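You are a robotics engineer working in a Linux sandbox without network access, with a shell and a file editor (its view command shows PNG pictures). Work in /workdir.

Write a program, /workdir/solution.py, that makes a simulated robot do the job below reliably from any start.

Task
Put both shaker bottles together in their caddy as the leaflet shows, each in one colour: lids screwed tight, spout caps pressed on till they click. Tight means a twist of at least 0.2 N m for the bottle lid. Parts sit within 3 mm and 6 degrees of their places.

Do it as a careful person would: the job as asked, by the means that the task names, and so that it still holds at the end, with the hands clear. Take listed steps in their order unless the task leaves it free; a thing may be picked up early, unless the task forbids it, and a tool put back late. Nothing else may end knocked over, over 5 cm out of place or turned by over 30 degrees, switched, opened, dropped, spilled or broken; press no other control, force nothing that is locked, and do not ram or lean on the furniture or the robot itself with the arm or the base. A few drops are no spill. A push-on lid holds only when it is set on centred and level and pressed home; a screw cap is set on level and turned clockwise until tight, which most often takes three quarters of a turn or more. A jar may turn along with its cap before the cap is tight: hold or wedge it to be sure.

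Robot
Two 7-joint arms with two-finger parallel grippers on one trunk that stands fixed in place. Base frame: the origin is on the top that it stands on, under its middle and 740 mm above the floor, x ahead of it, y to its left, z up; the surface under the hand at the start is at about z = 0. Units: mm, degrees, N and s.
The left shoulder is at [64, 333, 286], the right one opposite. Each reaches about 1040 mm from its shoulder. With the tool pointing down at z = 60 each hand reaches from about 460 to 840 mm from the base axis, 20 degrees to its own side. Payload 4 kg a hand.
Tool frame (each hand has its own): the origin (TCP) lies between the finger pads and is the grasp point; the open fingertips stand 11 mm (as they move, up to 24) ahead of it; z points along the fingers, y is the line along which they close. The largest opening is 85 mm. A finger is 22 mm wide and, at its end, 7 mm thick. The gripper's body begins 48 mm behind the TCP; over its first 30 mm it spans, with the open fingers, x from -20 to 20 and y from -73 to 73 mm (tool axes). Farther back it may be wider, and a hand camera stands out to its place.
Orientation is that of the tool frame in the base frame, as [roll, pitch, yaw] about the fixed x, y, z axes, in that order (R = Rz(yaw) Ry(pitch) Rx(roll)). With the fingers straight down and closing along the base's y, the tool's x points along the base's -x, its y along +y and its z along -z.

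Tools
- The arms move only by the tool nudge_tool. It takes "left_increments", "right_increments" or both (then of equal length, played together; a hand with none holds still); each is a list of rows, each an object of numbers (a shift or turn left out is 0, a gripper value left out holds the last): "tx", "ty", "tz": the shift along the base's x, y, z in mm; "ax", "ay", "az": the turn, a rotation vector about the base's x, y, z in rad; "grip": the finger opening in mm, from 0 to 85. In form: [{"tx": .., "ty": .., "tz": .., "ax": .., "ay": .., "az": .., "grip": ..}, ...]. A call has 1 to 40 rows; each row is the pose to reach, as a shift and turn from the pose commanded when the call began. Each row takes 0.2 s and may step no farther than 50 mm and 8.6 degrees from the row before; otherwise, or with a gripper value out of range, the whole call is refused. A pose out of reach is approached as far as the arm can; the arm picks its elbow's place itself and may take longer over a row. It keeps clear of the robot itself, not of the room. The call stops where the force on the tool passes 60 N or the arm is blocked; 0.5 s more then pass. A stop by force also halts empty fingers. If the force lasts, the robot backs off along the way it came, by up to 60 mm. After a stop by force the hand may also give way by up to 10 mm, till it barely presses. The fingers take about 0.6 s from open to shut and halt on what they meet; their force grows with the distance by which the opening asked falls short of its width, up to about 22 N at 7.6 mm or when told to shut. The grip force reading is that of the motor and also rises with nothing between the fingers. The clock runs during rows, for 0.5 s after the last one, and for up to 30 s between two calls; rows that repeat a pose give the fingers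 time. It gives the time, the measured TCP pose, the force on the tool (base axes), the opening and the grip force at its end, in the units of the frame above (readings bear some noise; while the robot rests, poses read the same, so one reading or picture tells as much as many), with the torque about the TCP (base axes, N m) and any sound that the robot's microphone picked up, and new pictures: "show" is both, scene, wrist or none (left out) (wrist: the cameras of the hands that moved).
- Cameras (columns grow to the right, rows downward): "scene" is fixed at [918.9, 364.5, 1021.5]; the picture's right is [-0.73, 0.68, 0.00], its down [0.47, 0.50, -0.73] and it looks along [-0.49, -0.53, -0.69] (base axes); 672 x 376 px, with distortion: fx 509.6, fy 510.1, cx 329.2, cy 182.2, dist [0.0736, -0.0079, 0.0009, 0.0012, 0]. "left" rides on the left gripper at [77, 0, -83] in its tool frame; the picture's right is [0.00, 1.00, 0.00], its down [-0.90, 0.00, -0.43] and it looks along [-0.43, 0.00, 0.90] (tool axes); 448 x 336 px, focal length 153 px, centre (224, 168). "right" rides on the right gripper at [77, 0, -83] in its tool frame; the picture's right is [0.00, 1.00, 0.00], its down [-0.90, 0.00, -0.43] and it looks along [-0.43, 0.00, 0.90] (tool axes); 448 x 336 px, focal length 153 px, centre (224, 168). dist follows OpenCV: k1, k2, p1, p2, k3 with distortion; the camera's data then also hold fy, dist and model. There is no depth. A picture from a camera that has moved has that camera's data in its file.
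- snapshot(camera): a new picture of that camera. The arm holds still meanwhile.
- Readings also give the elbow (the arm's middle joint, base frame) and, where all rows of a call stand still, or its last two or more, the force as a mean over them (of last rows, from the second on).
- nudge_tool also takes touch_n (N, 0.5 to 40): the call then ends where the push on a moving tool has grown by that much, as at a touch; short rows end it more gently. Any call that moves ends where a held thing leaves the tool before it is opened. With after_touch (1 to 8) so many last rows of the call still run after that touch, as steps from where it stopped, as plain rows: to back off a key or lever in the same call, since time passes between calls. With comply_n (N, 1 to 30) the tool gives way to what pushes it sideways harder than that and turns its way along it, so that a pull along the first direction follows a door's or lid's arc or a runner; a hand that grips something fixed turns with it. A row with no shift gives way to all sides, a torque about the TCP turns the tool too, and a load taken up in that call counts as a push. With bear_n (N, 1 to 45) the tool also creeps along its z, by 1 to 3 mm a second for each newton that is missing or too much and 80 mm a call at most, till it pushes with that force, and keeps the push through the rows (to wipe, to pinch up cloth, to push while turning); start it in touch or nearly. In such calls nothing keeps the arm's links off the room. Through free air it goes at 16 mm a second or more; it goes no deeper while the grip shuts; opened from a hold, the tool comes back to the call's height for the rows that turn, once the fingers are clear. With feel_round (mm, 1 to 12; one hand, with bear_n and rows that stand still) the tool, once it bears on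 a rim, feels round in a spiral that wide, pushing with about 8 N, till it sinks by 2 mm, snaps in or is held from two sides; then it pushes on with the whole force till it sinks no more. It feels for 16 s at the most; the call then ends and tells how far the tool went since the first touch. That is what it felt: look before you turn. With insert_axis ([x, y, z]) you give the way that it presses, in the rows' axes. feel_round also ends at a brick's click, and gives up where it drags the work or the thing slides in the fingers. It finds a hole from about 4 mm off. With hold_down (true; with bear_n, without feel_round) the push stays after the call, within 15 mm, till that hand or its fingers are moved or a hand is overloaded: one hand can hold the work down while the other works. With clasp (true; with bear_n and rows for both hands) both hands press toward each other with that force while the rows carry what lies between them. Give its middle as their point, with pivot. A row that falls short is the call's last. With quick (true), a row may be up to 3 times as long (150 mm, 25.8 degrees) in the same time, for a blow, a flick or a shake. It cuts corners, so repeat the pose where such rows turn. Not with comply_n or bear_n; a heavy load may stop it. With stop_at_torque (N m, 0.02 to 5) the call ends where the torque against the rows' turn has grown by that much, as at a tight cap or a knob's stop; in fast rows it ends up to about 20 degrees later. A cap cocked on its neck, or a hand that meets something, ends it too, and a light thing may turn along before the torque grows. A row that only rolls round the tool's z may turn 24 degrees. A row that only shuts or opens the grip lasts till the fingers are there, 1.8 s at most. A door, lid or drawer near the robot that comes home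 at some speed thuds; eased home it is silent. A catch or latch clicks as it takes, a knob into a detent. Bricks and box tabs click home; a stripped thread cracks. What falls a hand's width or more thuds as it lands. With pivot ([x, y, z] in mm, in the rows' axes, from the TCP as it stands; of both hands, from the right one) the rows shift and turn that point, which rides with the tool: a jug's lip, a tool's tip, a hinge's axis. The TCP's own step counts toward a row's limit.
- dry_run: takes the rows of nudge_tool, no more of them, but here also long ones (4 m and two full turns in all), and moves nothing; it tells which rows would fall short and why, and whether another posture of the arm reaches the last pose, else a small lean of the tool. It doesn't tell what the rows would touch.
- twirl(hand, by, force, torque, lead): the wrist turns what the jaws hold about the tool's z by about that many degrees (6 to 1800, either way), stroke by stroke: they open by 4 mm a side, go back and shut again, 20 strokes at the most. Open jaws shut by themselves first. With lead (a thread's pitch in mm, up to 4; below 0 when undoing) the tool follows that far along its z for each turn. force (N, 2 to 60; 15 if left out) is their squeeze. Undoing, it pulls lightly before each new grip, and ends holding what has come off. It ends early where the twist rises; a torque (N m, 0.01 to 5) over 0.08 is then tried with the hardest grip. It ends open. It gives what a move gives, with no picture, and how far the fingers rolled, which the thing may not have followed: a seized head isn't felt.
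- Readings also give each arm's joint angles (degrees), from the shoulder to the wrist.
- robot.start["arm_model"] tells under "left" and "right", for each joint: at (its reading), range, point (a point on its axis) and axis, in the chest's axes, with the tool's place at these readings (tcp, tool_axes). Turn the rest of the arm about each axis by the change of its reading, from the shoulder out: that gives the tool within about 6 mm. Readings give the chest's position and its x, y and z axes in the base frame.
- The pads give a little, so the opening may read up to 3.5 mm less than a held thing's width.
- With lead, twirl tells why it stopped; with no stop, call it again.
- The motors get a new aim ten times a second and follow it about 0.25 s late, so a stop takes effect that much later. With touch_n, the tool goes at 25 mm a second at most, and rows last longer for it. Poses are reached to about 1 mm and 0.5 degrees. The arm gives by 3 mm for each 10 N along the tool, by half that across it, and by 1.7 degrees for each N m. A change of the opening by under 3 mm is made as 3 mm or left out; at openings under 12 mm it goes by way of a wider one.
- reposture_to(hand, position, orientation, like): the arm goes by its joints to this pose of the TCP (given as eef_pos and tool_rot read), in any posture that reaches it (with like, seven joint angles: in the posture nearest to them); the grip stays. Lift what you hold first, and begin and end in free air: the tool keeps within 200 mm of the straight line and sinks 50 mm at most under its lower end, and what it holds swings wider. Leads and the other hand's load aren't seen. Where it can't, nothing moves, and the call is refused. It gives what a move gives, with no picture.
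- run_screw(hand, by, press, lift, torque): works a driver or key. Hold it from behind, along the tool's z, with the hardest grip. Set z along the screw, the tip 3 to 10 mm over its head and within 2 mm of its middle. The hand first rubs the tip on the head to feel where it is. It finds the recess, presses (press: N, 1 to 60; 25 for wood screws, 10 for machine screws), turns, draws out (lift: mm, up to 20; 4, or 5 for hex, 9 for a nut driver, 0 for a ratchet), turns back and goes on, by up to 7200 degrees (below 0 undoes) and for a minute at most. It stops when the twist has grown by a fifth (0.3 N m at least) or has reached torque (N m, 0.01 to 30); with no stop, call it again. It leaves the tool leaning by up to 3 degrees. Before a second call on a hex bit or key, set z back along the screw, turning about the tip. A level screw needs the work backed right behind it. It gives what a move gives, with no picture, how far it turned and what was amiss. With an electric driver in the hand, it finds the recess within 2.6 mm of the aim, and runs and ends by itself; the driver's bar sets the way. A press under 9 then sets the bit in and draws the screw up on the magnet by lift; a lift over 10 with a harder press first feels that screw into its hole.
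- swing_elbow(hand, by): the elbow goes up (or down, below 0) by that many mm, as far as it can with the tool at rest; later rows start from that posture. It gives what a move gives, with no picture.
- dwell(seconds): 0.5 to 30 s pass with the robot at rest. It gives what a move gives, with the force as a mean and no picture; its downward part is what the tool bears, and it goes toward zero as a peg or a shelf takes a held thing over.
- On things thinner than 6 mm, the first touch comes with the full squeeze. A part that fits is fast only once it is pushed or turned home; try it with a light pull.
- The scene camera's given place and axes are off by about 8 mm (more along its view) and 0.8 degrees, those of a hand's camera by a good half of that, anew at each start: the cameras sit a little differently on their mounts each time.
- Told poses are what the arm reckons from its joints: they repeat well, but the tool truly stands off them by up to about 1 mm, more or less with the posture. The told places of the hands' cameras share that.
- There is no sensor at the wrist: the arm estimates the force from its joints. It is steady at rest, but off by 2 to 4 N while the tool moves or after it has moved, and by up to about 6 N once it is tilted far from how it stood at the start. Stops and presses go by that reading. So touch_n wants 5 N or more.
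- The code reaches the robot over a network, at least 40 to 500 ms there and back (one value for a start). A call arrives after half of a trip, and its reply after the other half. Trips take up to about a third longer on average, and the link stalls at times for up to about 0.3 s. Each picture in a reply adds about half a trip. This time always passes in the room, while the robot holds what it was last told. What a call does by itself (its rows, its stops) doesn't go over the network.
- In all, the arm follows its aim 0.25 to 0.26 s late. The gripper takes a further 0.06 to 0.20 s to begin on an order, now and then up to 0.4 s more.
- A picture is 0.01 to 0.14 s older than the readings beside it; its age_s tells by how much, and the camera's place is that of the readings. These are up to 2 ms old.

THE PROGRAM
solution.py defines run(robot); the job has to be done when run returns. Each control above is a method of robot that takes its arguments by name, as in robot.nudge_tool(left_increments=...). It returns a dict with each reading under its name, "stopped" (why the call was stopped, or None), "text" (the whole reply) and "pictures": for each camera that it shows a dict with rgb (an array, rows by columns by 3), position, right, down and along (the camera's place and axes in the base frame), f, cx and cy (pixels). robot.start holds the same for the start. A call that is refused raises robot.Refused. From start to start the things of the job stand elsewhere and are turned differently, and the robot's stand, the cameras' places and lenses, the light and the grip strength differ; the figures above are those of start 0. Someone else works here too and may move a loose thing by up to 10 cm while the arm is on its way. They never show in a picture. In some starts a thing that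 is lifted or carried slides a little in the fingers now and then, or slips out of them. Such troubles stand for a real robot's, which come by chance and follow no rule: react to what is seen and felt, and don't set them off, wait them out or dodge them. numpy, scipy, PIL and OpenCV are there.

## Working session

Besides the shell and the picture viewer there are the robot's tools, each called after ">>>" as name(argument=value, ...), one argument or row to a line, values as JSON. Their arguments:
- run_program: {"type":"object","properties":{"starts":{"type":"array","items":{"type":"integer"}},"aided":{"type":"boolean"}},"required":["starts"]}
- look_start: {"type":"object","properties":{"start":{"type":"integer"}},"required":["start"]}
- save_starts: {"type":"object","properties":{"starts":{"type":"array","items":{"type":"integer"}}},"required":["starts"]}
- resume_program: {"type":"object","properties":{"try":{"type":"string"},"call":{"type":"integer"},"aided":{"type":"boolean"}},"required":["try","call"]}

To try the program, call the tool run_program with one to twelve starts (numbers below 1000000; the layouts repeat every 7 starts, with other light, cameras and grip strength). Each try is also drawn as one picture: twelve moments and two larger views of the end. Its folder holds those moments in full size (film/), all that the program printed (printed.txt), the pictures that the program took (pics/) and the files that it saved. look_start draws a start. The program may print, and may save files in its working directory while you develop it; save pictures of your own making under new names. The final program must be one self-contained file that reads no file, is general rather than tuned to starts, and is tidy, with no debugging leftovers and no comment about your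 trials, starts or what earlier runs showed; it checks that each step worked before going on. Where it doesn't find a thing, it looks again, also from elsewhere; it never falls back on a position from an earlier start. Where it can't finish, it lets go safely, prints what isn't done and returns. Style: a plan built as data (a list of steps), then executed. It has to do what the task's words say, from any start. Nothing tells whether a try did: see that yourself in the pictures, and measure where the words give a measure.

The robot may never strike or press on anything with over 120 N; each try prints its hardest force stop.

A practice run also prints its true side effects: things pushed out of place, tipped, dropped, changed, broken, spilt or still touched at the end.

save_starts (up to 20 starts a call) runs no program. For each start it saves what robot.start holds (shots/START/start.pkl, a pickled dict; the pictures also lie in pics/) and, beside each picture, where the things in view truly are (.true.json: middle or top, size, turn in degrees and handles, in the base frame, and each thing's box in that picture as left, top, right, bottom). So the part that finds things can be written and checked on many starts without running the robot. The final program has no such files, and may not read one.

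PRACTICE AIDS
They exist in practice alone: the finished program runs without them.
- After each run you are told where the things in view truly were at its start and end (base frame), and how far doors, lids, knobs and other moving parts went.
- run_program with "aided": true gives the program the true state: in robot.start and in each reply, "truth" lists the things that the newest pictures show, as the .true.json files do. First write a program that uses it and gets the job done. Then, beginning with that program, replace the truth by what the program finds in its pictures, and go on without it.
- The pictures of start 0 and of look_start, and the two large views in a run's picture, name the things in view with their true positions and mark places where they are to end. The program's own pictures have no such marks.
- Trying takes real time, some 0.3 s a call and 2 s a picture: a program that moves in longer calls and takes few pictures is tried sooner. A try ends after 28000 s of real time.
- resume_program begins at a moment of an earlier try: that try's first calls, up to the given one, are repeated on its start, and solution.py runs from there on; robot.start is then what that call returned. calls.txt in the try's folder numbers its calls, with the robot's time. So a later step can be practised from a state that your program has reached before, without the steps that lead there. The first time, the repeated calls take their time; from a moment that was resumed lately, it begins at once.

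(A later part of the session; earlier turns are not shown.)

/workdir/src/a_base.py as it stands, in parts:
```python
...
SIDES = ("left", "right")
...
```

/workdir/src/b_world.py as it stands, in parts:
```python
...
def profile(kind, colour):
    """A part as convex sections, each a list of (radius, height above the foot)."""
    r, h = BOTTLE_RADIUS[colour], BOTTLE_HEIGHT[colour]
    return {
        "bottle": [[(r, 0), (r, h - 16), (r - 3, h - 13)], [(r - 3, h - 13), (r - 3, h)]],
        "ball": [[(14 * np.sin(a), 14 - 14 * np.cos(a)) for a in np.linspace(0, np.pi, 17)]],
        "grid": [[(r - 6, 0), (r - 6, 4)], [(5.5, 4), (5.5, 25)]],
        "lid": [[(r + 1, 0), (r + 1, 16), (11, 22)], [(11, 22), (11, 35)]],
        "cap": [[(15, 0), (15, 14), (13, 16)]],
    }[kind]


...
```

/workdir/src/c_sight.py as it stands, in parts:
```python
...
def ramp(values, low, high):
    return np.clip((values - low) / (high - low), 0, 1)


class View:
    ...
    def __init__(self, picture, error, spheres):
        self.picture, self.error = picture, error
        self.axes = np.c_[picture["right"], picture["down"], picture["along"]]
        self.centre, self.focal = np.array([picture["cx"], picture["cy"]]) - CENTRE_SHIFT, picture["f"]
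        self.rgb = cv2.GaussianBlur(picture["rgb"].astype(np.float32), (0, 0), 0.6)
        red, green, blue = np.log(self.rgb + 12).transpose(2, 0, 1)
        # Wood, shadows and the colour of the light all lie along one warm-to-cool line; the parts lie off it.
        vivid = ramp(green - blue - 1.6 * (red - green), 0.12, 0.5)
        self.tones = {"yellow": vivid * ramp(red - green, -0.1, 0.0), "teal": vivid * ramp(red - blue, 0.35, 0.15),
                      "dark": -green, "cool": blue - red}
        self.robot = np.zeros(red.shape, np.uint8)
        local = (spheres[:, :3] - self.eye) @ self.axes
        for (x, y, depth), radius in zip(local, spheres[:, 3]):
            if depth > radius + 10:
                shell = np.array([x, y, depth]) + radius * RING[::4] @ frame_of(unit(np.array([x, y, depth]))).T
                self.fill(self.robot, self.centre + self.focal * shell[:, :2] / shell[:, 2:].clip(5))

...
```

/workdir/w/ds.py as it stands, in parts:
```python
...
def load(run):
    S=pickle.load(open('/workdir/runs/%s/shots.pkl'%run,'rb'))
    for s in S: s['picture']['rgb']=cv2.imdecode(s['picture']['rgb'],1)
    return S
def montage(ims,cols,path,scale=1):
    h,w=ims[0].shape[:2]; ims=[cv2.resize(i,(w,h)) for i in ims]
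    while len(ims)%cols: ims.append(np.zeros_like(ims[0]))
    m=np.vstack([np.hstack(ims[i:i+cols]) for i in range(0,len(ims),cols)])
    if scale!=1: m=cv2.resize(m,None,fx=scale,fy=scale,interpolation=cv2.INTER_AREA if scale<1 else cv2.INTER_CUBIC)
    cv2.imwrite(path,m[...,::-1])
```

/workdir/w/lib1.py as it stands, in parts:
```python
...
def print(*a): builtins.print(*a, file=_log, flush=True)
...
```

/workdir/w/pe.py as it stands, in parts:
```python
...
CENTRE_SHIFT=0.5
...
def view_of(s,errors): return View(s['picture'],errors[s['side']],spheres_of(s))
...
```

```bash
cd /workdir; cat mk.sh res.sh; for f in ds pe p1 p2 p3 fake; do echo "### $f"; cat w/$f.py; done; ls runs/022_start21 | head -50; ls shots shots/0 shots/0/pics
```

```text
cd /workdir; cat src/a_base.py src/b_world.py src/${1:-c_stub}.py src/d_motion.py src/e_skills.py src/dev.py > solution.py; python -c "import ast;ast.parse(open('solution.py').read())"
# usage: sh res.sh RUN STEP [eyes]
cd /workdir; sh mk.sh $3; python - $1 $2 <<'PY'
import sys, zlib, base64
d=open('runs/%s/step%02d.bin'%(sys.argv[1],int(sys.argv[2])),'rb').read()
open('solution.py','a').write('\nRESUME = %r\n'%base64.b64encode(zlib.compress(d)))
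PY
grep "STEP $2 " runs/$1/log.txt
### ds
import pickle, cv2, numpy as np
def load(run):
    S=pickle.load(open('/workdir/runs/%s/shots.pkl'%run,'rb'))
    for s in S: s['picture']['rgb']=cv2.imdecode(s['picture']['rgb'],1)
    return S
def montage(ims,cols,path,scale=1):
    h,w=ims[0].shape[:2]; ims=[cv2.resize(i,(w,h)) for i in ims]
    while len(ims)%cols: ims.append(np.zeros_like(ims[0]))
    m=np.vstack([np.hstack(ims[i:i+cols]) for i in range(0,len(ims),cols)])
    if scale!=1: m=cv2.resize(m,None,fx=scale,fy=scale,interpolation=cv2.INTER_AREA if scale<1 else cv2.INTER_CUBIC)
    cv2.imwrite(path,m[...,::-1])
### pe
import sys, copy, time
from ds import *
src=''.join(open('/workdir/src/%s.py'%n).read() for n in ('a_base','b_world','c_sight'))
exec(compile(src,'sol','exec'))
CENTRE_SHIFT=0.5
np.set_printoptions(precision=2, suppress=True, linewidth=190)
START=pickle.load(open('/workdir/shots/0/start.pkl','rb')); ARMS={k:Arm(START,k) for k in SIDES}
KIND={'shaker bottle': 'bottle', 'mixing ball': 'ball', 'strainer grid': 'grid', 'bottle lid': 'lid', 'spout cap': 'cap'}
def spheres_of(s):
    out=[]
    for k,h in s['hands'].items():
        P=replace(ARMS[k].forward(h['joints']),place=h['place'],axes=h['axes']); out.append(P.hand(h['opening']))
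    return np.vstack(out)
def view_of(s,errors): return View(s['picture'],errors[s['side']],spheres_of(s))
def truth_things(s,view):
    out=[]
    for t in s['truth'] or []:
        if 'size' not in t: continue
        n=t['name']; c=np.array(t['centre'],float)
        if n=='bottle caddy': th=Caddy(c*[1,1,0],t['yaw'])
        elif 'tray' in n: th=Tray(c*[1,1,0],t['yaw'],np.array(t['size'][:2])/2)
        elif n in KIND:
            k=KIND[n]; col='teal' if t['size'][0] in (58,46,60) else 'yellow'
            if k=='cap':
                px=view.project(c[None]); col='teal' if sample(view.tones['teal'],px)[0]>sample(view.tones['yellow'],px)[0] else 'yellow'
            th=Part(k,col); th.foot=np.r_[c[:2], c[2]-th.height/2 if t['tilt']>1 else t['foot_top_z'][0]]; th.tilt=t['tilt'] if k!='ball' else 0
        else: continue
        out.append(th)
    return out
def cover_for(view,thing,things,robot=True):
    d=lambda t: np.linalg.norm(t.middle-view.eye)
    others=[t for t in things if t is not thing and isinstance(t,Part) and t.kind!='ball' and (d(t)<d(thing) or t.colour==thing.colour and thing.kind!='ball' or not isinstance(thing,Part))]
    return view.silhouette(others)|(view.robot*robot)
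def draw(view,edges_list,box=(0,0,448,336),z=3):
    x0,y0,x1,y1=box; im=cv2.resize(view.picture['rgb'][y0:y1,x0:x1],None,fx=z,fy=z,interpolation=cv2.INTER_CUBIC)
    for e in edges_list:
        if e is None: continue
        for p in view.project(e.thing.placed(view.outline(e.thing,view.robot*0)[0])): cv2.circle(im,tuple(((p-[x0,y0]+.5)*z-.5).round().astype(int).tolist()),0,(255,0,255),-1)
        for p in e.pixels: cv2.circle(im,tuple(((p-[x0,y0]+.5)*z-.5).round().astype(int).tolist()),1,(255,0,0),-1)
    return im
### p1
from pe import *
S=load('022_start22'); err={k:np.zeros(7) for k in SIDES}; ims=[]
for i in (7,11,18,33):
    s=S[i]; v=view_of(s,err); T=truth_things(s,v); E=[]
    for th in T:
        f0=th.foot.copy(); fr=np.diag([10,10,3,0,0,5.])[[0,1,2,5] if not isinstance(th,Part) else [0,1,2]]
        t=time.time(); e=fit(v,th,cover_for(v,th,T),fr,8); E.append(e)
        if e: print(i,th.kind,th.colour,th.foot-f0,e.sought,round(e.quality,2),np.median(abs(e.misses())).round(2),'%.2fs'%(time.time()-t))
    im=draw(v,E,(94,10,354,230)); m=cv2.resize(v.robot[10:230,94:354],None,fx=3,fy=3)>0; im[m]=im[m]//2+[0,0,80]; ims.append(im)
montage(ims,2,'a.png')
### p2
from pe import *
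import collections
def refcal(run, nparam=7):
    S=[s for s in load(run) if s['side']!='scene' and s['tag'] not in ('spy','start')]; err={k:np.zeros(7) for k in SIDES}; ALL=[]
    for side in SIDES:
        V=[(s,view_of(s,err)) for s in S if s['side']==side]; V=[(s,v,truth_things(s,v)) for s,v in V]
        for reach in (8,3,1):
            E=[]
            for s,v,T in V:
                for th in T:
                    held=any(h['load'] and np.linalg.norm(h['place']-th.middle)<45 for h in s['hands'].values())
                    if getattr(th,'tilt',0) or np.linalg.norm(th.middle-v.eye)>330 or held or th.kind=='grid' and th.foot[2]>50 or th.kind=='ball' and th.foot[2]>10: continue
                    e=v.edges(th,cover_for(v,th,T),reach)
                    if e and len(e.points)>20: e.side=side; e.tag=s['tag']; E.append(e)
            U=[e for e in E if e.thing.kind in ('lid','grid','cap','caddy','tray')]
            r=least_squares(lambda x: np.concatenate([softened(e.misses(None,np.r_[x,np.zeros(7-nparam)])) for e in U]),err[side][:nparam],max_nfev=15)
            err[side][:nparam]=r.x
        m=np.concatenate([e.misses() for e in U]); print(run,side,err[side],'med',np.median(abs(m)).round(3),'mean',m.clip(-1,1).mean().round(3),len(U),flush=True); ALL+=E
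    return err,ALL
if __name__=='__main__':
    ALL=[]; REF={}
    for run in ('022_start21','022_start22','022_start23','019_start25'):
        REF[run],E=refcal(run); ALL+=E
    pickle.dump(REF,open('ref.pkl','wb'))
    G=collections.defaultdict(list)
    for e in ALL:
        th=e.thing
        if th.kind=='ball': continue
        m=e.misses(); P=e.points; rad=P*[1,1,0]
        if th.kind=='caddy':
            well=(abs(P[:,1])<31)&(abs(P[:,0])<85); rad=np.where(well[:,None],rad-np.sign(P[:,:1])*[50,0,0],np.where((abs(P[:,:1])>94.9),np.sign(P)*[1,0,0],np.sign(P)*[0,1,0]))
        if th.kind=='tray': rad=np.where((abs(P[:,:1])>th.half[0]-1),np.sign(P)*[1,0,0],np.sign(P)*[0,1,0])
        rad=rad/np.linalg.norm(rad,axis=1)[:,None]; pr=lambda Q:(e.view.project(th.placed(Q))*e.normals).sum(1)
        jr=pr(P+rad)-pr(P); jh=pr(P+UP)-pr(P)
        for k,(p,a,b,c) in enumerate(zip(P,jr,jh,m)):
            ring=abs(p[2]-round(p[2]))<1e-6
            key=(th.kind,th.colour or ('well%d'%np.sign(p[0]) if th.kind=='caddy' and well[k] else ''), round(p[2]) if ring else 'side%d'%(p[2]//25))
            G[key].append((a,b,c))
    for key in sorted(G,key=str):
        A=np.array(G[key])
        if len(A)<150: continue
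        x=least_squares(lambda x: np.r_[A[:,:2]@x+A[:,2],x*.3],[0,0],loss='cauchy',f_scale=.5).x
        print(key,len(A),'dr,dh',x,'res',np.median(abs(A[:,:2]@x+A[:,2])).round(2))
### p3
from pe import *
REF=pickle.load(open('ref.pkl','rb')); ims=[]
def zoom(run,i,kind,col,R=42,z=None):
    s=load(run)[i] if run not in C else C[run][i]; v=view_of(s,REF[run]); T=truth_things(s,v)
    th=min([t for t in T if t.kind==kind and t.colour==col],key=lambda t:np.linalg.norm(t.middle-v.eye))
    e=fit(v,th,cover_for(v,th,T,False),np.diag([1,1,.5,0,0,0.])[:3],2); px=v.project(th.placed(np.vstack(th.pieces))); c=((px.min(0)+px.max(0))/2).astype(int); R=int(np.ptp(px,axis=0).max()/2+6)
    x0,y0=max(c[0]-R,0),max(c[1]-R,0); z=500/(2*R)
    im=cv2.resize(v.picture['rgb'][y0:y0+2*R,x0:x0+2*R],None,fx=z,fy=z,interpolation=cv2.INTER_CUBIC)
    for p in v.project(th.placed(v.outline(th,v.robot*0)[0])): cv2.circle(im,tuple(((p-[x0,y0]+.5)*z-.5).round().astype(int).tolist()),1,(255,0,255),-1)
    ims.append(im)
C={r:load(r) for r in ('022_start22','022_start21')}
if __name__=='__main__':
  for a in [(44,'bottle','teal'),(22,'bottle','teal'),(18,'bottle','yellow'),(17,'bottle','yellow'),(45,'lid','yellow'),(67,'lid','teal')]: zoom('022_start22',*a)
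  montage(ims,3,'a.png')
### fake
"""Offline kinematic stand-in: checks planning only."""
import sys, pickle, time, json, glob
src=''.join(open('/workdir/src/%s.py'%n).read() for n in ('a_base','b_world','d_motion','e_skills'))
exec(compile(src,'sol','exec'))
np.set_printoptions(precision=0, suppress=True, linewidth=170)
VERB='-v' in sys.argv
def note(*a):
    if VERB or a[0] in ('FAILED','near'): print(*a)
def dump(): pass
def checkpoint(*a): pass
def begin(robot): return Cell(robot), -1
LAY=[((205,-308,98),(230,-640,90),(232,-12,87)),((206,-323,103),(230,-640,90),(210,-10,90)),((205,-377,-94),(179,-73,-90),(166,-706,-90)),
((222,-382,127),(230,-640,90),(218,-7,103)),((195,-352,99),(224,-629,93),(220,-16,87)),((214,-319,102),(280,-590,90),(283,50,90)),((200,-351,77),(222,-643,91),(245,-15,100))]
class Fake:
    class Refused(Exception): pass
    def __init__(s, n):
        s.start=pickle.load(open('/workdir/shots/%d/start.pkl'%(n%14),'rb')); s.state=dict(s.start); s.arms={k:Arm(s.start,k) for k in SIDES}; s.n=0; s.worst=99
    def put(s, side, P):
        s.state=dict(s.state); s.state.update({side+'_eef_pos':P.place.tolist(), side+'_tool_rot':Rotation.from_matrix(P.axes).as_euler('xyz',degrees=True).tolist(), side+'_joint angles':P.joints.tolist(),'stopped':None}); s.n+=1
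    def reposture_to(s, hand, position, orientation, like):
        R=Rotation.from_euler('xyz',orientation,degrees=True).as_matrix(); f=s.arms[hand].forward(np.array(like))
        s.put(hand, s.arms[hand].inverse(np.array(position),R,f.swivel,like[5]<0)); return s.state
    def nudge_tool(s, left_increments=None, right_increments=None, **k):
        side='left' if left_increments else 'right'; rows=left_increments or right_increments; h=s.cell.hands[side=='right']
        prev=np.zeros(6)
        for r in rows:
            v=np.array([r[a] for a in ('tx','ty','tz','ax','ay','az')])
            assert np.linalg.norm((v-prev)[:3])<50 and np.degrees(np.linalg.norm(rotvec(cv2.Rodrigues(v[3:])[0]@cv2.Rodrigues(prev[3:])[0].T)))<8.6; prev=v
        P=h.posture; sw=P.swivel
        if abs(yaw_and_tilt(P.axes)[1])<40: sw*=0.8
        stop=None
        if 'stop_at_torque' in k:
            s.strokes=getattr(s,'strokes',0)+1
            if s.strokes%12 in (11,0): stop='torque'; v=v*0
        if 'touch_n' in k and h.load and h.load[0].kind!='ball': v[2]+=4
        P=h.arm.inverse(P.place+v[:3], cv2.Rodrigues(v[3:])[0]@P.axes, sw, P.joints[5]<0); s.put(side,P); s.state['stopped']=stop
        if P.slack()<-3: print('   slack',side,P.joints,P.place)
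        if 'grip' in r:
            w=r['grip']
            if w==0:
                c=[p for p in s.cell.world.parts.values() if np.linalg.norm((p.foot-P.place)[:2])<22 and p.kind!='ball' or np.linalg.norm(p.middle-P.place)<22]
                c=[p for p in c if p.top[2]>P.place[2]-24]
                if c: w=(min(c,key=lambda p:abs(p.top[2]-P.place[2]+(0 if p.kind!='bottle' else -40)-(10 if p.kind=='lid' else 0)+(8 if p.kind=='grid' else 0))).width-1)
                if c and abs(yaw_and_tilt(P.axes)[1])>50: w=max(p.width for p in c if p.kind=='bottle')-1
            s.state[side+'_gripper_width']=w
        return s.state
class Eyes:
    def __init__(s, cell): s.cell=cell; cell.robot.cell=cell
    def look(s,*a,**k): pass
    def shot(s,*a): pass
    def spy(s,*a): pass
    def survey(s):
        w=s.cell.world; c,bt,lt=[np.array(a,float)+RNG.normal(size=3)*[JIT,JIT,JIT/2] for a in LAY[N%7]]
        w.caddy=Caddy(np.r_[c[:2],0],c[2]); w.trays=[Tray(np.r_[bt[:2],0],np.array([95,120]),bt[2]),Tray(np.r_[lt[:2],0],np.array([95,135]),lt[2])]
        for t,items in ((bt,[('bottle','teal',45,50),('bottle','yellow',-45,50),('ball','teal',45,-60),('ball','yellow',-45,-60)]),(lt,[('lid','teal',45,75),('lid','yellow',-45,75),('grid','teal',-45,-10),('grid','yellow',45,-10),('cap','teal',45,-85),('cap','yellow',-45,-85)])):
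            for k,col,a,b in items: w.parts[k,col].foot=np.r_[t[:2],4]+a*heading(t[2])+b*heading(t[2]+90)
        for h in s.cell.hands: h.rise(max(340-h.place[2],1))
        s.cell.hands[0].park()
_cg=choose_grasp
def choose_grasp(cell,part,goal):
    r=_cg(cell,part,goal); h=r[0]
    print('  %s %s:'%(part.kind[:4],part.colour[0]),h.side[0],'t%d'%round(yaw_and_tilt(r[1].axes)[1]),'roll %d>%d'%tuple(round(wrap(yaw_and_tilt(p.axes)[0]-h.arm.outward(p.place))) for p in r[1:3]),end=';' if not VERB else '\n'); return r
_route=route
def route(here,goal,room,*a):
    r=_route(here,goal,room,*a)
    if r is None and not a:
        print('\n   NO ROUTE',here.arm.side,here.place,here.joints,'->',goal.place,goal.joints)
        for nm,P in (('here',here),('goal',goal)):
            print('     ',nm,[(l,round(P.shifted(l*UP).slack()),round(room(P.shifted(l*UP)))) for l in range(0,200,25)])
    if r and len(r)>2 and not a: print('(via)',end='')
    return r
_cs=choose_screwing
def choose_screwing(cell,bottle,lid):
    t=time.time(); r=_cs(cell,bottle,lid); print('\n   screw',bottle.colour,r[0].side,np.round(yaw_and_tilt(r[1].axes)),r[1].swivel,r[1].joints,r[2:4],'%.0fs'%(time.time()-t),end=''); return r
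if __name__=='__main__':
    JIT=float(sys.argv[1])
    for N in [int(a) for a in sys.argv[2:] if a!='-v']:
        RNG=np.random.default_rng(N); t=time.time(); f=Fake(N); print('start',N); run(f); print('\n   calls',f.n,'%.0fs'%(time.time()-t))
calls.txt
film
film.png
log.txt
pics
printed.txt
shots.pkl
solution.py
step00.bin
step01.bin
step02.bin
step03.bin
step04.bin
step05.bin
step06.bin
step07.bin
step08.bin
step09.bin
step10.bin
step11.bin
step12.bin
step13.bin
shots:
0
1
10
11
12
13
2
3
4
5
6
7
8
9

shots/0:
pics
start.pkl

shots/0/pics:
000_left.json
000_left.png
000_left.true.json
000_right.json
000_right.png
000_right.true.json
000_scene.json
000_scene.png
000_scene.true.json
```

View /workdir/start0/pics/000_scene.png

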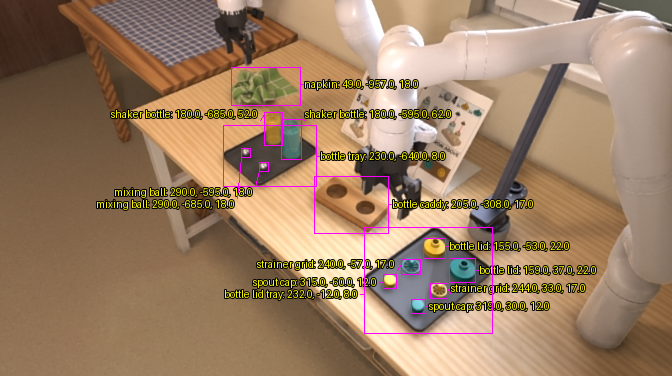

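```bash
cd /workdir/w; cat > v1.py <<'E'
from ds import *
ims=[]
for r in ('022_start21','022_start22','022_start23','019_start25'):
    S=load(r); print(r,[(i,s['side'][0],s['tag'][:6]) for i,s in enumerate(S[:26])])
    ims+=[s['picture']['rgb'] for s in S if s['tag']=='survey']
montage(ims,3,'a.png')
E
python v1.py
```

```text
022_start21 [(0, 's', 'start'), (1, 'l', 'start'), (2, 'r', 'start'), (3, 'r', 'survey'), (4, 'r', 'survey'), (5, 'r', 'survey'), (6, 'l', 'close'), (7, 'l', 'close'), (8, 'l', 'close'), (9, 'r', 'close'), (10, 'r', 'close'), (11, 'r', 'close'), (12, 'r', 'close'), (13, 'r', 'close'), (14, 'r', 'close'), (15, 'r', 'yellow'), (16, 'r', 'yellow'), (17, 'r', 'Caddy('), (18, 'r', 'yellow'), (19, 'r', 'teal b'), (20, 'r', 'teal b'), (21, 'r', 'Caddy('), (22, 'r', 'teal b'), (23, 'r', 'ball f'), (24, 'r', 'ball f'), (25, 'r', 'yellow')]
022_start22 [(0, 's', 'start'), (1, 'l', 'start'), (2, 'r', 'start'), (3, 'r', 'survey'), (4, 'r', 'survey'), (5, 'r', 'survey'), (6, 'l', 'close'), (7, 'l', 'close'), (8, 'l', 'close'), (9, 'l', 'close'), (10, 'r', 'close'), (11, 'r', 'close'), (12, 'r', 'close'), (13, 'r', 'close'), (14, 'r', 'close'), (15, 'r', 'close'), (16, 'r', 'yellow'), (17, 'r', 'yellow'), (18, 'r', 'Caddy('), (19, 'r', 'yellow'), (20, 'r', 'teal b'), (21, 'r', 'teal b'), (22, 'r', 'Caddy('), (23, 'r', 'teal b'), (24, 'r', 'ball f'), (25, 'r', 'ball f')]
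022_start23 [(0, 's', 'start'), (1, 'l', 'start'), (2, 'r', 'start'), (3, 'r', 'survey'), (4, 'r', 'survey'), (5, 'r', 'survey'), (6, 'l', 'close'), (7, 'l', 'close'), (8, 'l', 'close'), (9, 'r', 'close'), (10, 'r', 'close'), (11, 'r', 'close'), (12, 'r', 'close'), (13, 'r', 'close'), (14, 'r', 'close'), (15, 'r', 'yellow'), (16, 'r', 'yellow'), (17, 'r', 'Caddy('), (18, 'r', 'yellow'), (19, 'l', 'teal b'), (20, 'l', 'teal b'), (21, 'l', 'Caddy('), (22, 'l', 'teal b'), (23, 'r', 'ball f'), (24, 'r', 'ball f'), (25, 'r', 'yellow')]
019_start25 [(0, 's', 'start'), (1, 'l', 'start'), (2, 'r', 'start'), (3, 'r', 'survey'), (4, 'r', 'survey'), (5, 'r', 'survey'), (6, 'l', 'close'), (7, 'l', 'close'), (8, 'l', 'close'), (9, 'l', 'close'), (10, 'r', 'close'), (11, 'r', 'close'), (12, 'r', 'close'), (13, 'r', 'close'), (14, 'r', 'close'), (15, 'r', 'close'), (16, 'r', 'yellow'), (17, 'r', 'yellow'), (18, 'r', 'yellow'), (19, 'r', 'yellow'), (20, 'r', 'Caddy('), (21, 'r', 'yellow'), (22, 'r', 'teal b'), (23, 'r', 'teal b'), (24, 'r', 'Caddy('), (25, 'r', 'teal b')]
```

View /workdir/w/a.png

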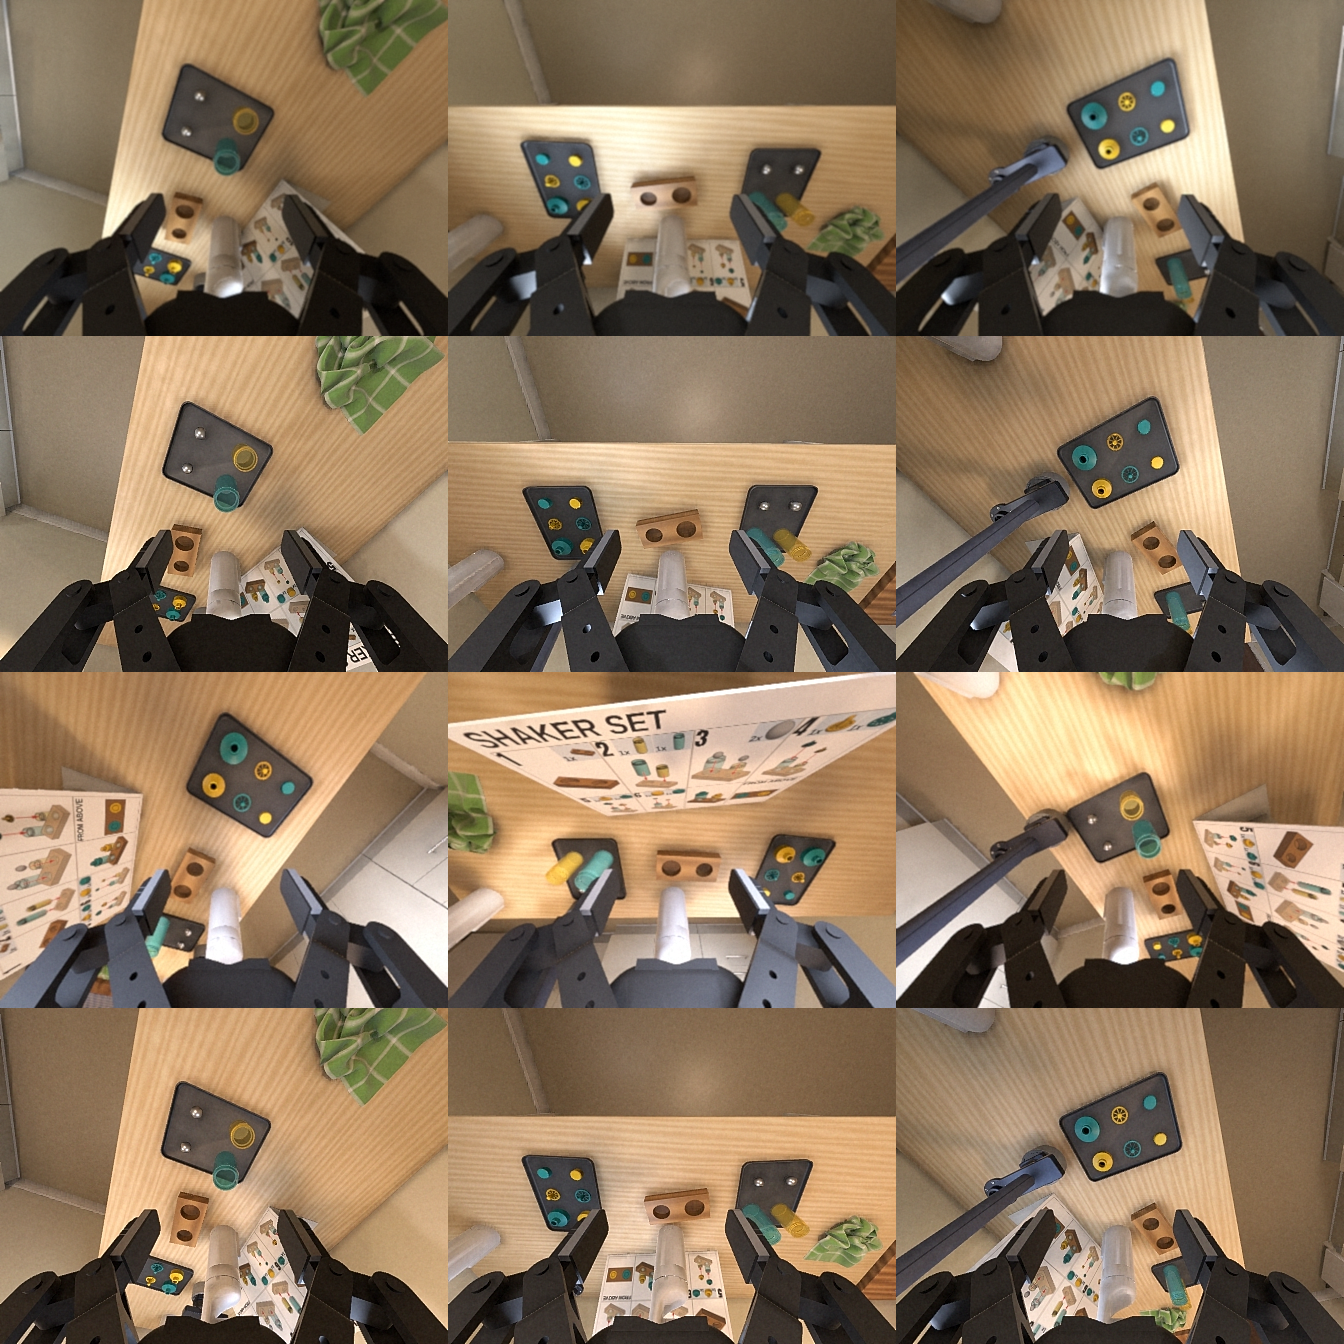

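```bash
cd /workdir; python - <<'E'
import re
p='src/c_sight.py'; s=open(p).read()
s=s.replace('''        vivid = ramp(green - blue - 1.6 * (red - green), 0.12, 0.5)
''','''        off = green - blue - 1.6 * (red - green) - 0.25 * ramp(self.rgb[..., 0], 235, 255)
        vivid = ramp(off - np.median(off), 0.1, 0.32)
''')
s=s.replace('np.array([picture["cx"], picture["cy"]]) - CENTRE_SHIFT','np.array([picture["cx"], picture["cy"]]) - 0.5')
open(p,'w').write(s)
p='src/b_world.py'; s=open(p).read()
s=s.replace('[[(r, 0), (r, h - 16), (r - 3, h - 13)]','[[(r - 2, 0), (r, 3), (r, h - 16), (r - 3, h - 13)]')
s=s.replace('[[(r + 1, 0), (r + 1, 16), (11, 22)], [(11, 22), (11, 35)]]','[[(r + 1, 0), (r + 1, 17), (11, 22)], [(11.5, 22), (11.5, 35)]]')
open(p,'w').write(s)
E
cd w; cat > v2.py <<'E'
from pe import *
err={k:np.zeros(7) for k in SIDES}; ims=[]
for r,I in (('022_start21',(4,17,21)),('022_start22',(3,18,44)),('022_start23',(4,5,21)),('019_start25',(5,7,24))):
    S=load(r)
    for i in I:
        v=view_of(S[i],err); im=(v.picture['rgb']*0.35).astype(np.uint8).astype(float)
        im+=v.tones['yellow'][...,None]*[160,160,0]+v.tones['teal'][...,None]*[0,160,160]+v.robot[...,None]*[40,0,0]
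        ims.append(im.clip(0,255).astype(np.uint8))
montage(ims,3,'a.png')
E
python v2.py; time python p2.py
```

```text
022_start21 left [ -1.47   6.68 -11.4   -0.04  -0.35   0.2   -0.32] med 0.329 mean 0.048 73
022_start21 right [ 0.37  1.79  8.04 -0.4  -0.31 -0.52 -0.94] med 0.447 mean 0.108 102
022_start22 left [ 3.42 -0.3   1.84  0.12 -0.08  0.29  0.21] med 0.342 mean 0.012 81
022_start22 right [-3.13  0.23 -0.43 -0.27  0.3  -0.29 -0.61] med 0.371 mean 0.074 102
022_start23 left [ 2.33  4.57  6.15  0.28 -0.5  -0.1  -1.01] med 0.384 mean -0.122 19
022_start23 right [-0.97 -0.53  1.75 -0.39 -0.12  0.18 -0.72] med 0.474 mean 0.092 148
019_start25 left [-0.53  0.14  1.14  0.34  0.14 -0.31 -0.75] med 0.345 mean 0.09 48
019_start25 right [ 3.24 -2.97  8.5  -0.24  0.18 -0.05 -0.67] med 0.391 mean 0.117 80
('bottle', 'teal', 'side0') 357 dr,dh [-0.38  0.43] res 0.54
('bottle', 'teal', 'side1') 517 dr,dh [-0.49  0.02] res 0.58
('bottle', 'teal', 'side2') 695 dr,dh [-1.03  0.05] res 0.71
('bottle', 'teal', 'side3') 894 dr,dh [-0.9  -0.06] res 0.57
('bottle', 'teal', 'side4') 373 dr,dh [0.68 0.28] res 0.44
('bottle', 'teal', 100) 1926 dr,dh [-0.95  4.81] res 0.55
('bottle', 'teal', 116) 4179 dr,dh [ 0.52 -0.32] res 0.42
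('bottle', 'teal', 3) 708 dr,dh [-0.2   0.57] res 0.36
('bottle', 'yellow', 'side0') 780 dr,dh [-1.19  0.02] res 0.56
('bottle', 'yellow', 'side1') 870 dr,dh [-1.1   0.04] res 0.44
('bottle', 'yellow', 'side2') 999 dr,dh [-0.84  0.06] res 0.57
('bottle', 'yellow', 'side3') 410 dr,dh [-0.09  0.02] res 0.77
('bottle', 'yellow', 3) 1069 dr,dh [-1.88 -2.07] res 0.62
('bottle', 'yellow', 80) 1499 dr,dh [-0.51  2.  ] res 0.74
('bottle', 'yellow', 96) 2877 dr,dh [ 0.59 -0.7 ] res 0.69
('caddy', '', 'side0') 311 dr,dh [-0.23 -0.02] res 0.25
('caddy', '', 0) 1326 dr,dh [0.53 4.01] res 0.33
('caddy', '', 34) 2529 dr,dh [ 0.33 -0.39] res 0.25
('caddy', 'well-1', 34) 2224 dr,dh [-0.02 -0.01] res 0.28
('caddy', 'well1', 34) 1427 dr,dh [ 0.24 -0.07] res 0.32
('cap', 'teal', 'side0') 411 dr,dh [-0.13  0.08] res 0.33
('cap', 'teal', 0) 1064 dr,dh [-0.05  0.09] res 0.25
('cap', 'teal', 14) 930 dr,dh [-0.08 -0.12] res 0.27
('cap', 'teal', 16) 211 dr,dh [-0.08  0.04] res 0.3
('cap', 'yellow', 'side0') 547 dr,dh [-0.17  0.4 ] res 0.33
('cap', 'yellow', 0) 1277 dr,dh [-0.15  0.17] res 0.28
('cap', 'yellow', 14) 1733 dr,dh [ 0.12 -0.19] res 0.29
('cap', 'yellow', 16) 202 dr,dh [-1.56  1.55] res 0.26
('grid', 'teal', 0) 822 dr,dh [-0.12  0.51] res 0.4
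('grid', 'teal', 4) 1762 dr,dh [0.08 0.78] res 0.27
('grid', 'yellow', 0) 604 dr,dh [0.4  4.94] res 0.23
('grid', 'yellow', 4) 1116 dr,dh [0.23 0.74] res 0.21
('lid', 'teal', 'side0') 592 dr,dh [-0.08  0.89] res 0.42
('lid', 'teal', 0) 1684 dr,dh [0.   0.14] res 0.3
('lid', 'teal', 17) 4519 dr,dh [0.03 0.08] res 0.29
('lid', 'teal', 35) 351 dr,dh [ 2.76 -2.47] res 0.56
('lid', 'yellow', 'side0') 1044 dr,dh [-0.05  0.1 ] res 0.39
('lid', 'yellow', 0) 2422 dr,dh [-0.14  0.36] res 0.27
('lid', 'yellow', 17) 4358 dr,dh [0.13 0.49] res 0.3
('lid', 'yellow', 35) 827 dr,dh [ 0.34 -0.39] res 0.5
('tray', '', 'side0') 150 dr,dh [-0.39  0.08] res 0.48
('tray', '', 0) 1761 dr,dh [-0.25  4.22] res 0.42
('tray', '', 16) 8820 dr,dh [ 0.04 -1.09] res 0.42
real	0m15.394s
user	0m22.200s
sys	0m1.111s
```

View /workdir/w/a.png

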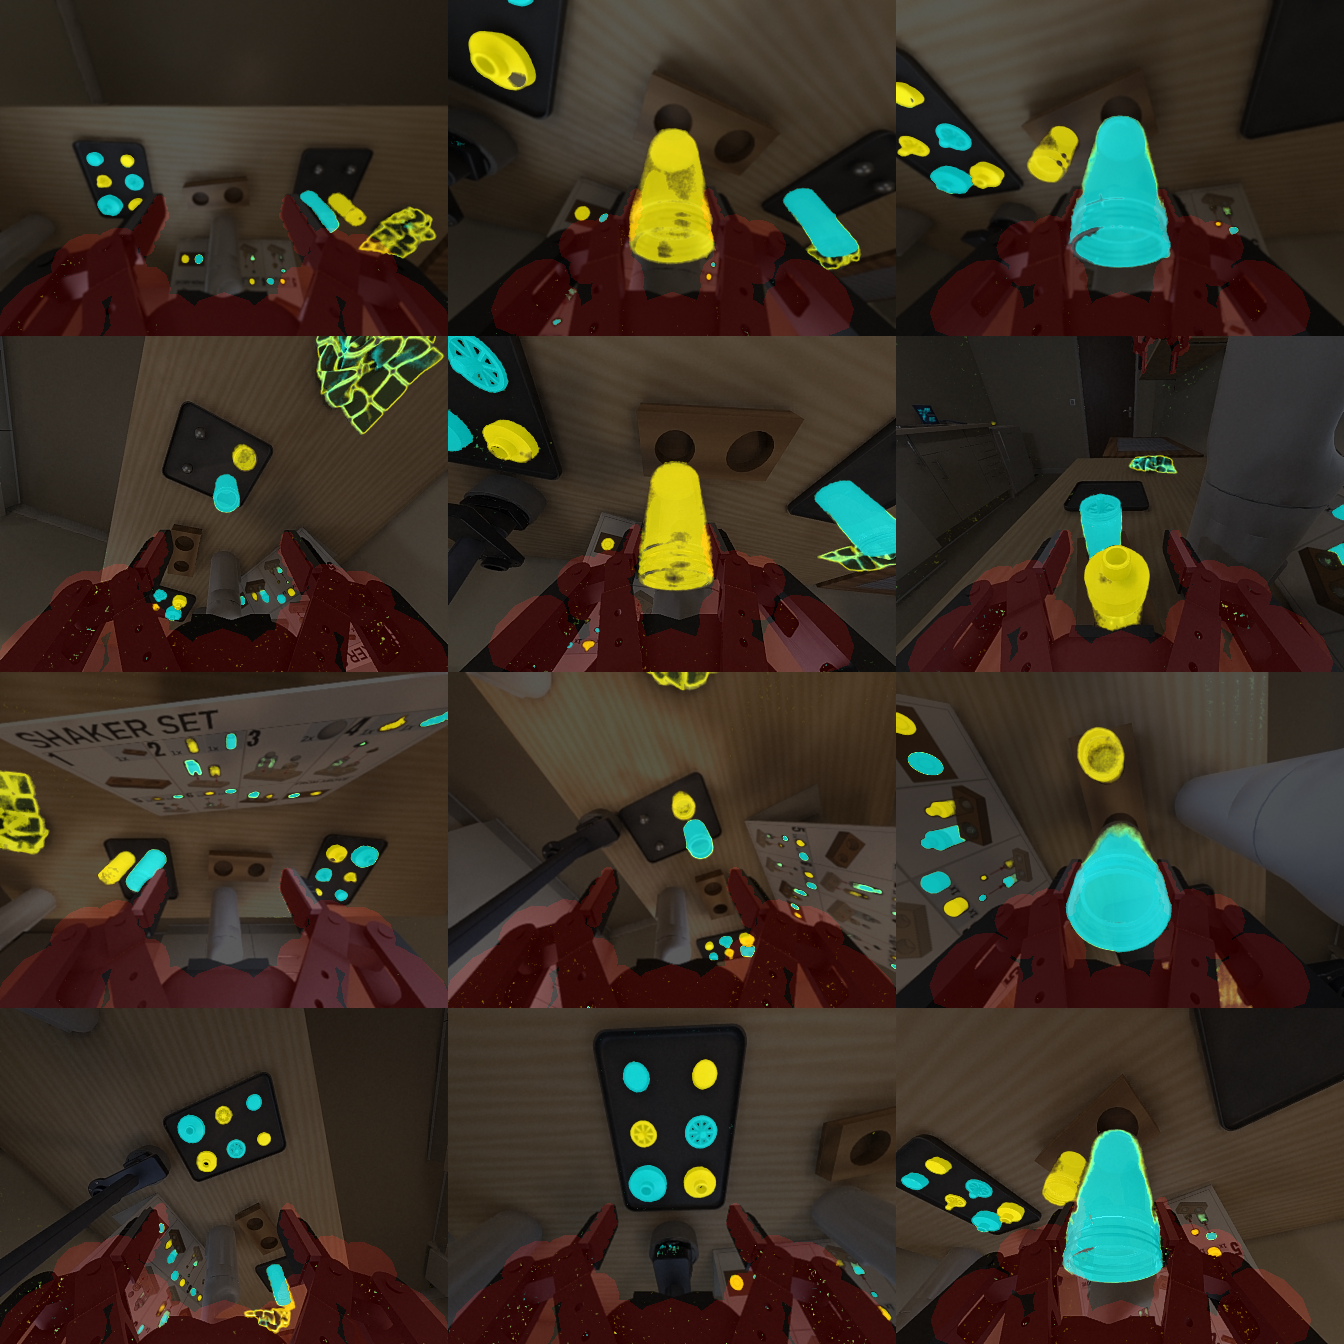

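```bash
cd /workdir; python - <<'E'
p='src/c_sight.py'; s=open(p).read()
s=s.replace('''{"yellow": vivid * ramp(red - green, -0.1, 0.0), "teal": vivid * ramp(red - blue, 0.35, 0.15),''','''{"yellow": vivid * ramp(red - green, -0.02, 0.06), "teal": vivid * ramp(red - blue, 0.5, 0.35),''')
open(p,'w').write(s)
E
cd w; python p3.py
```

```text
(no output)
```

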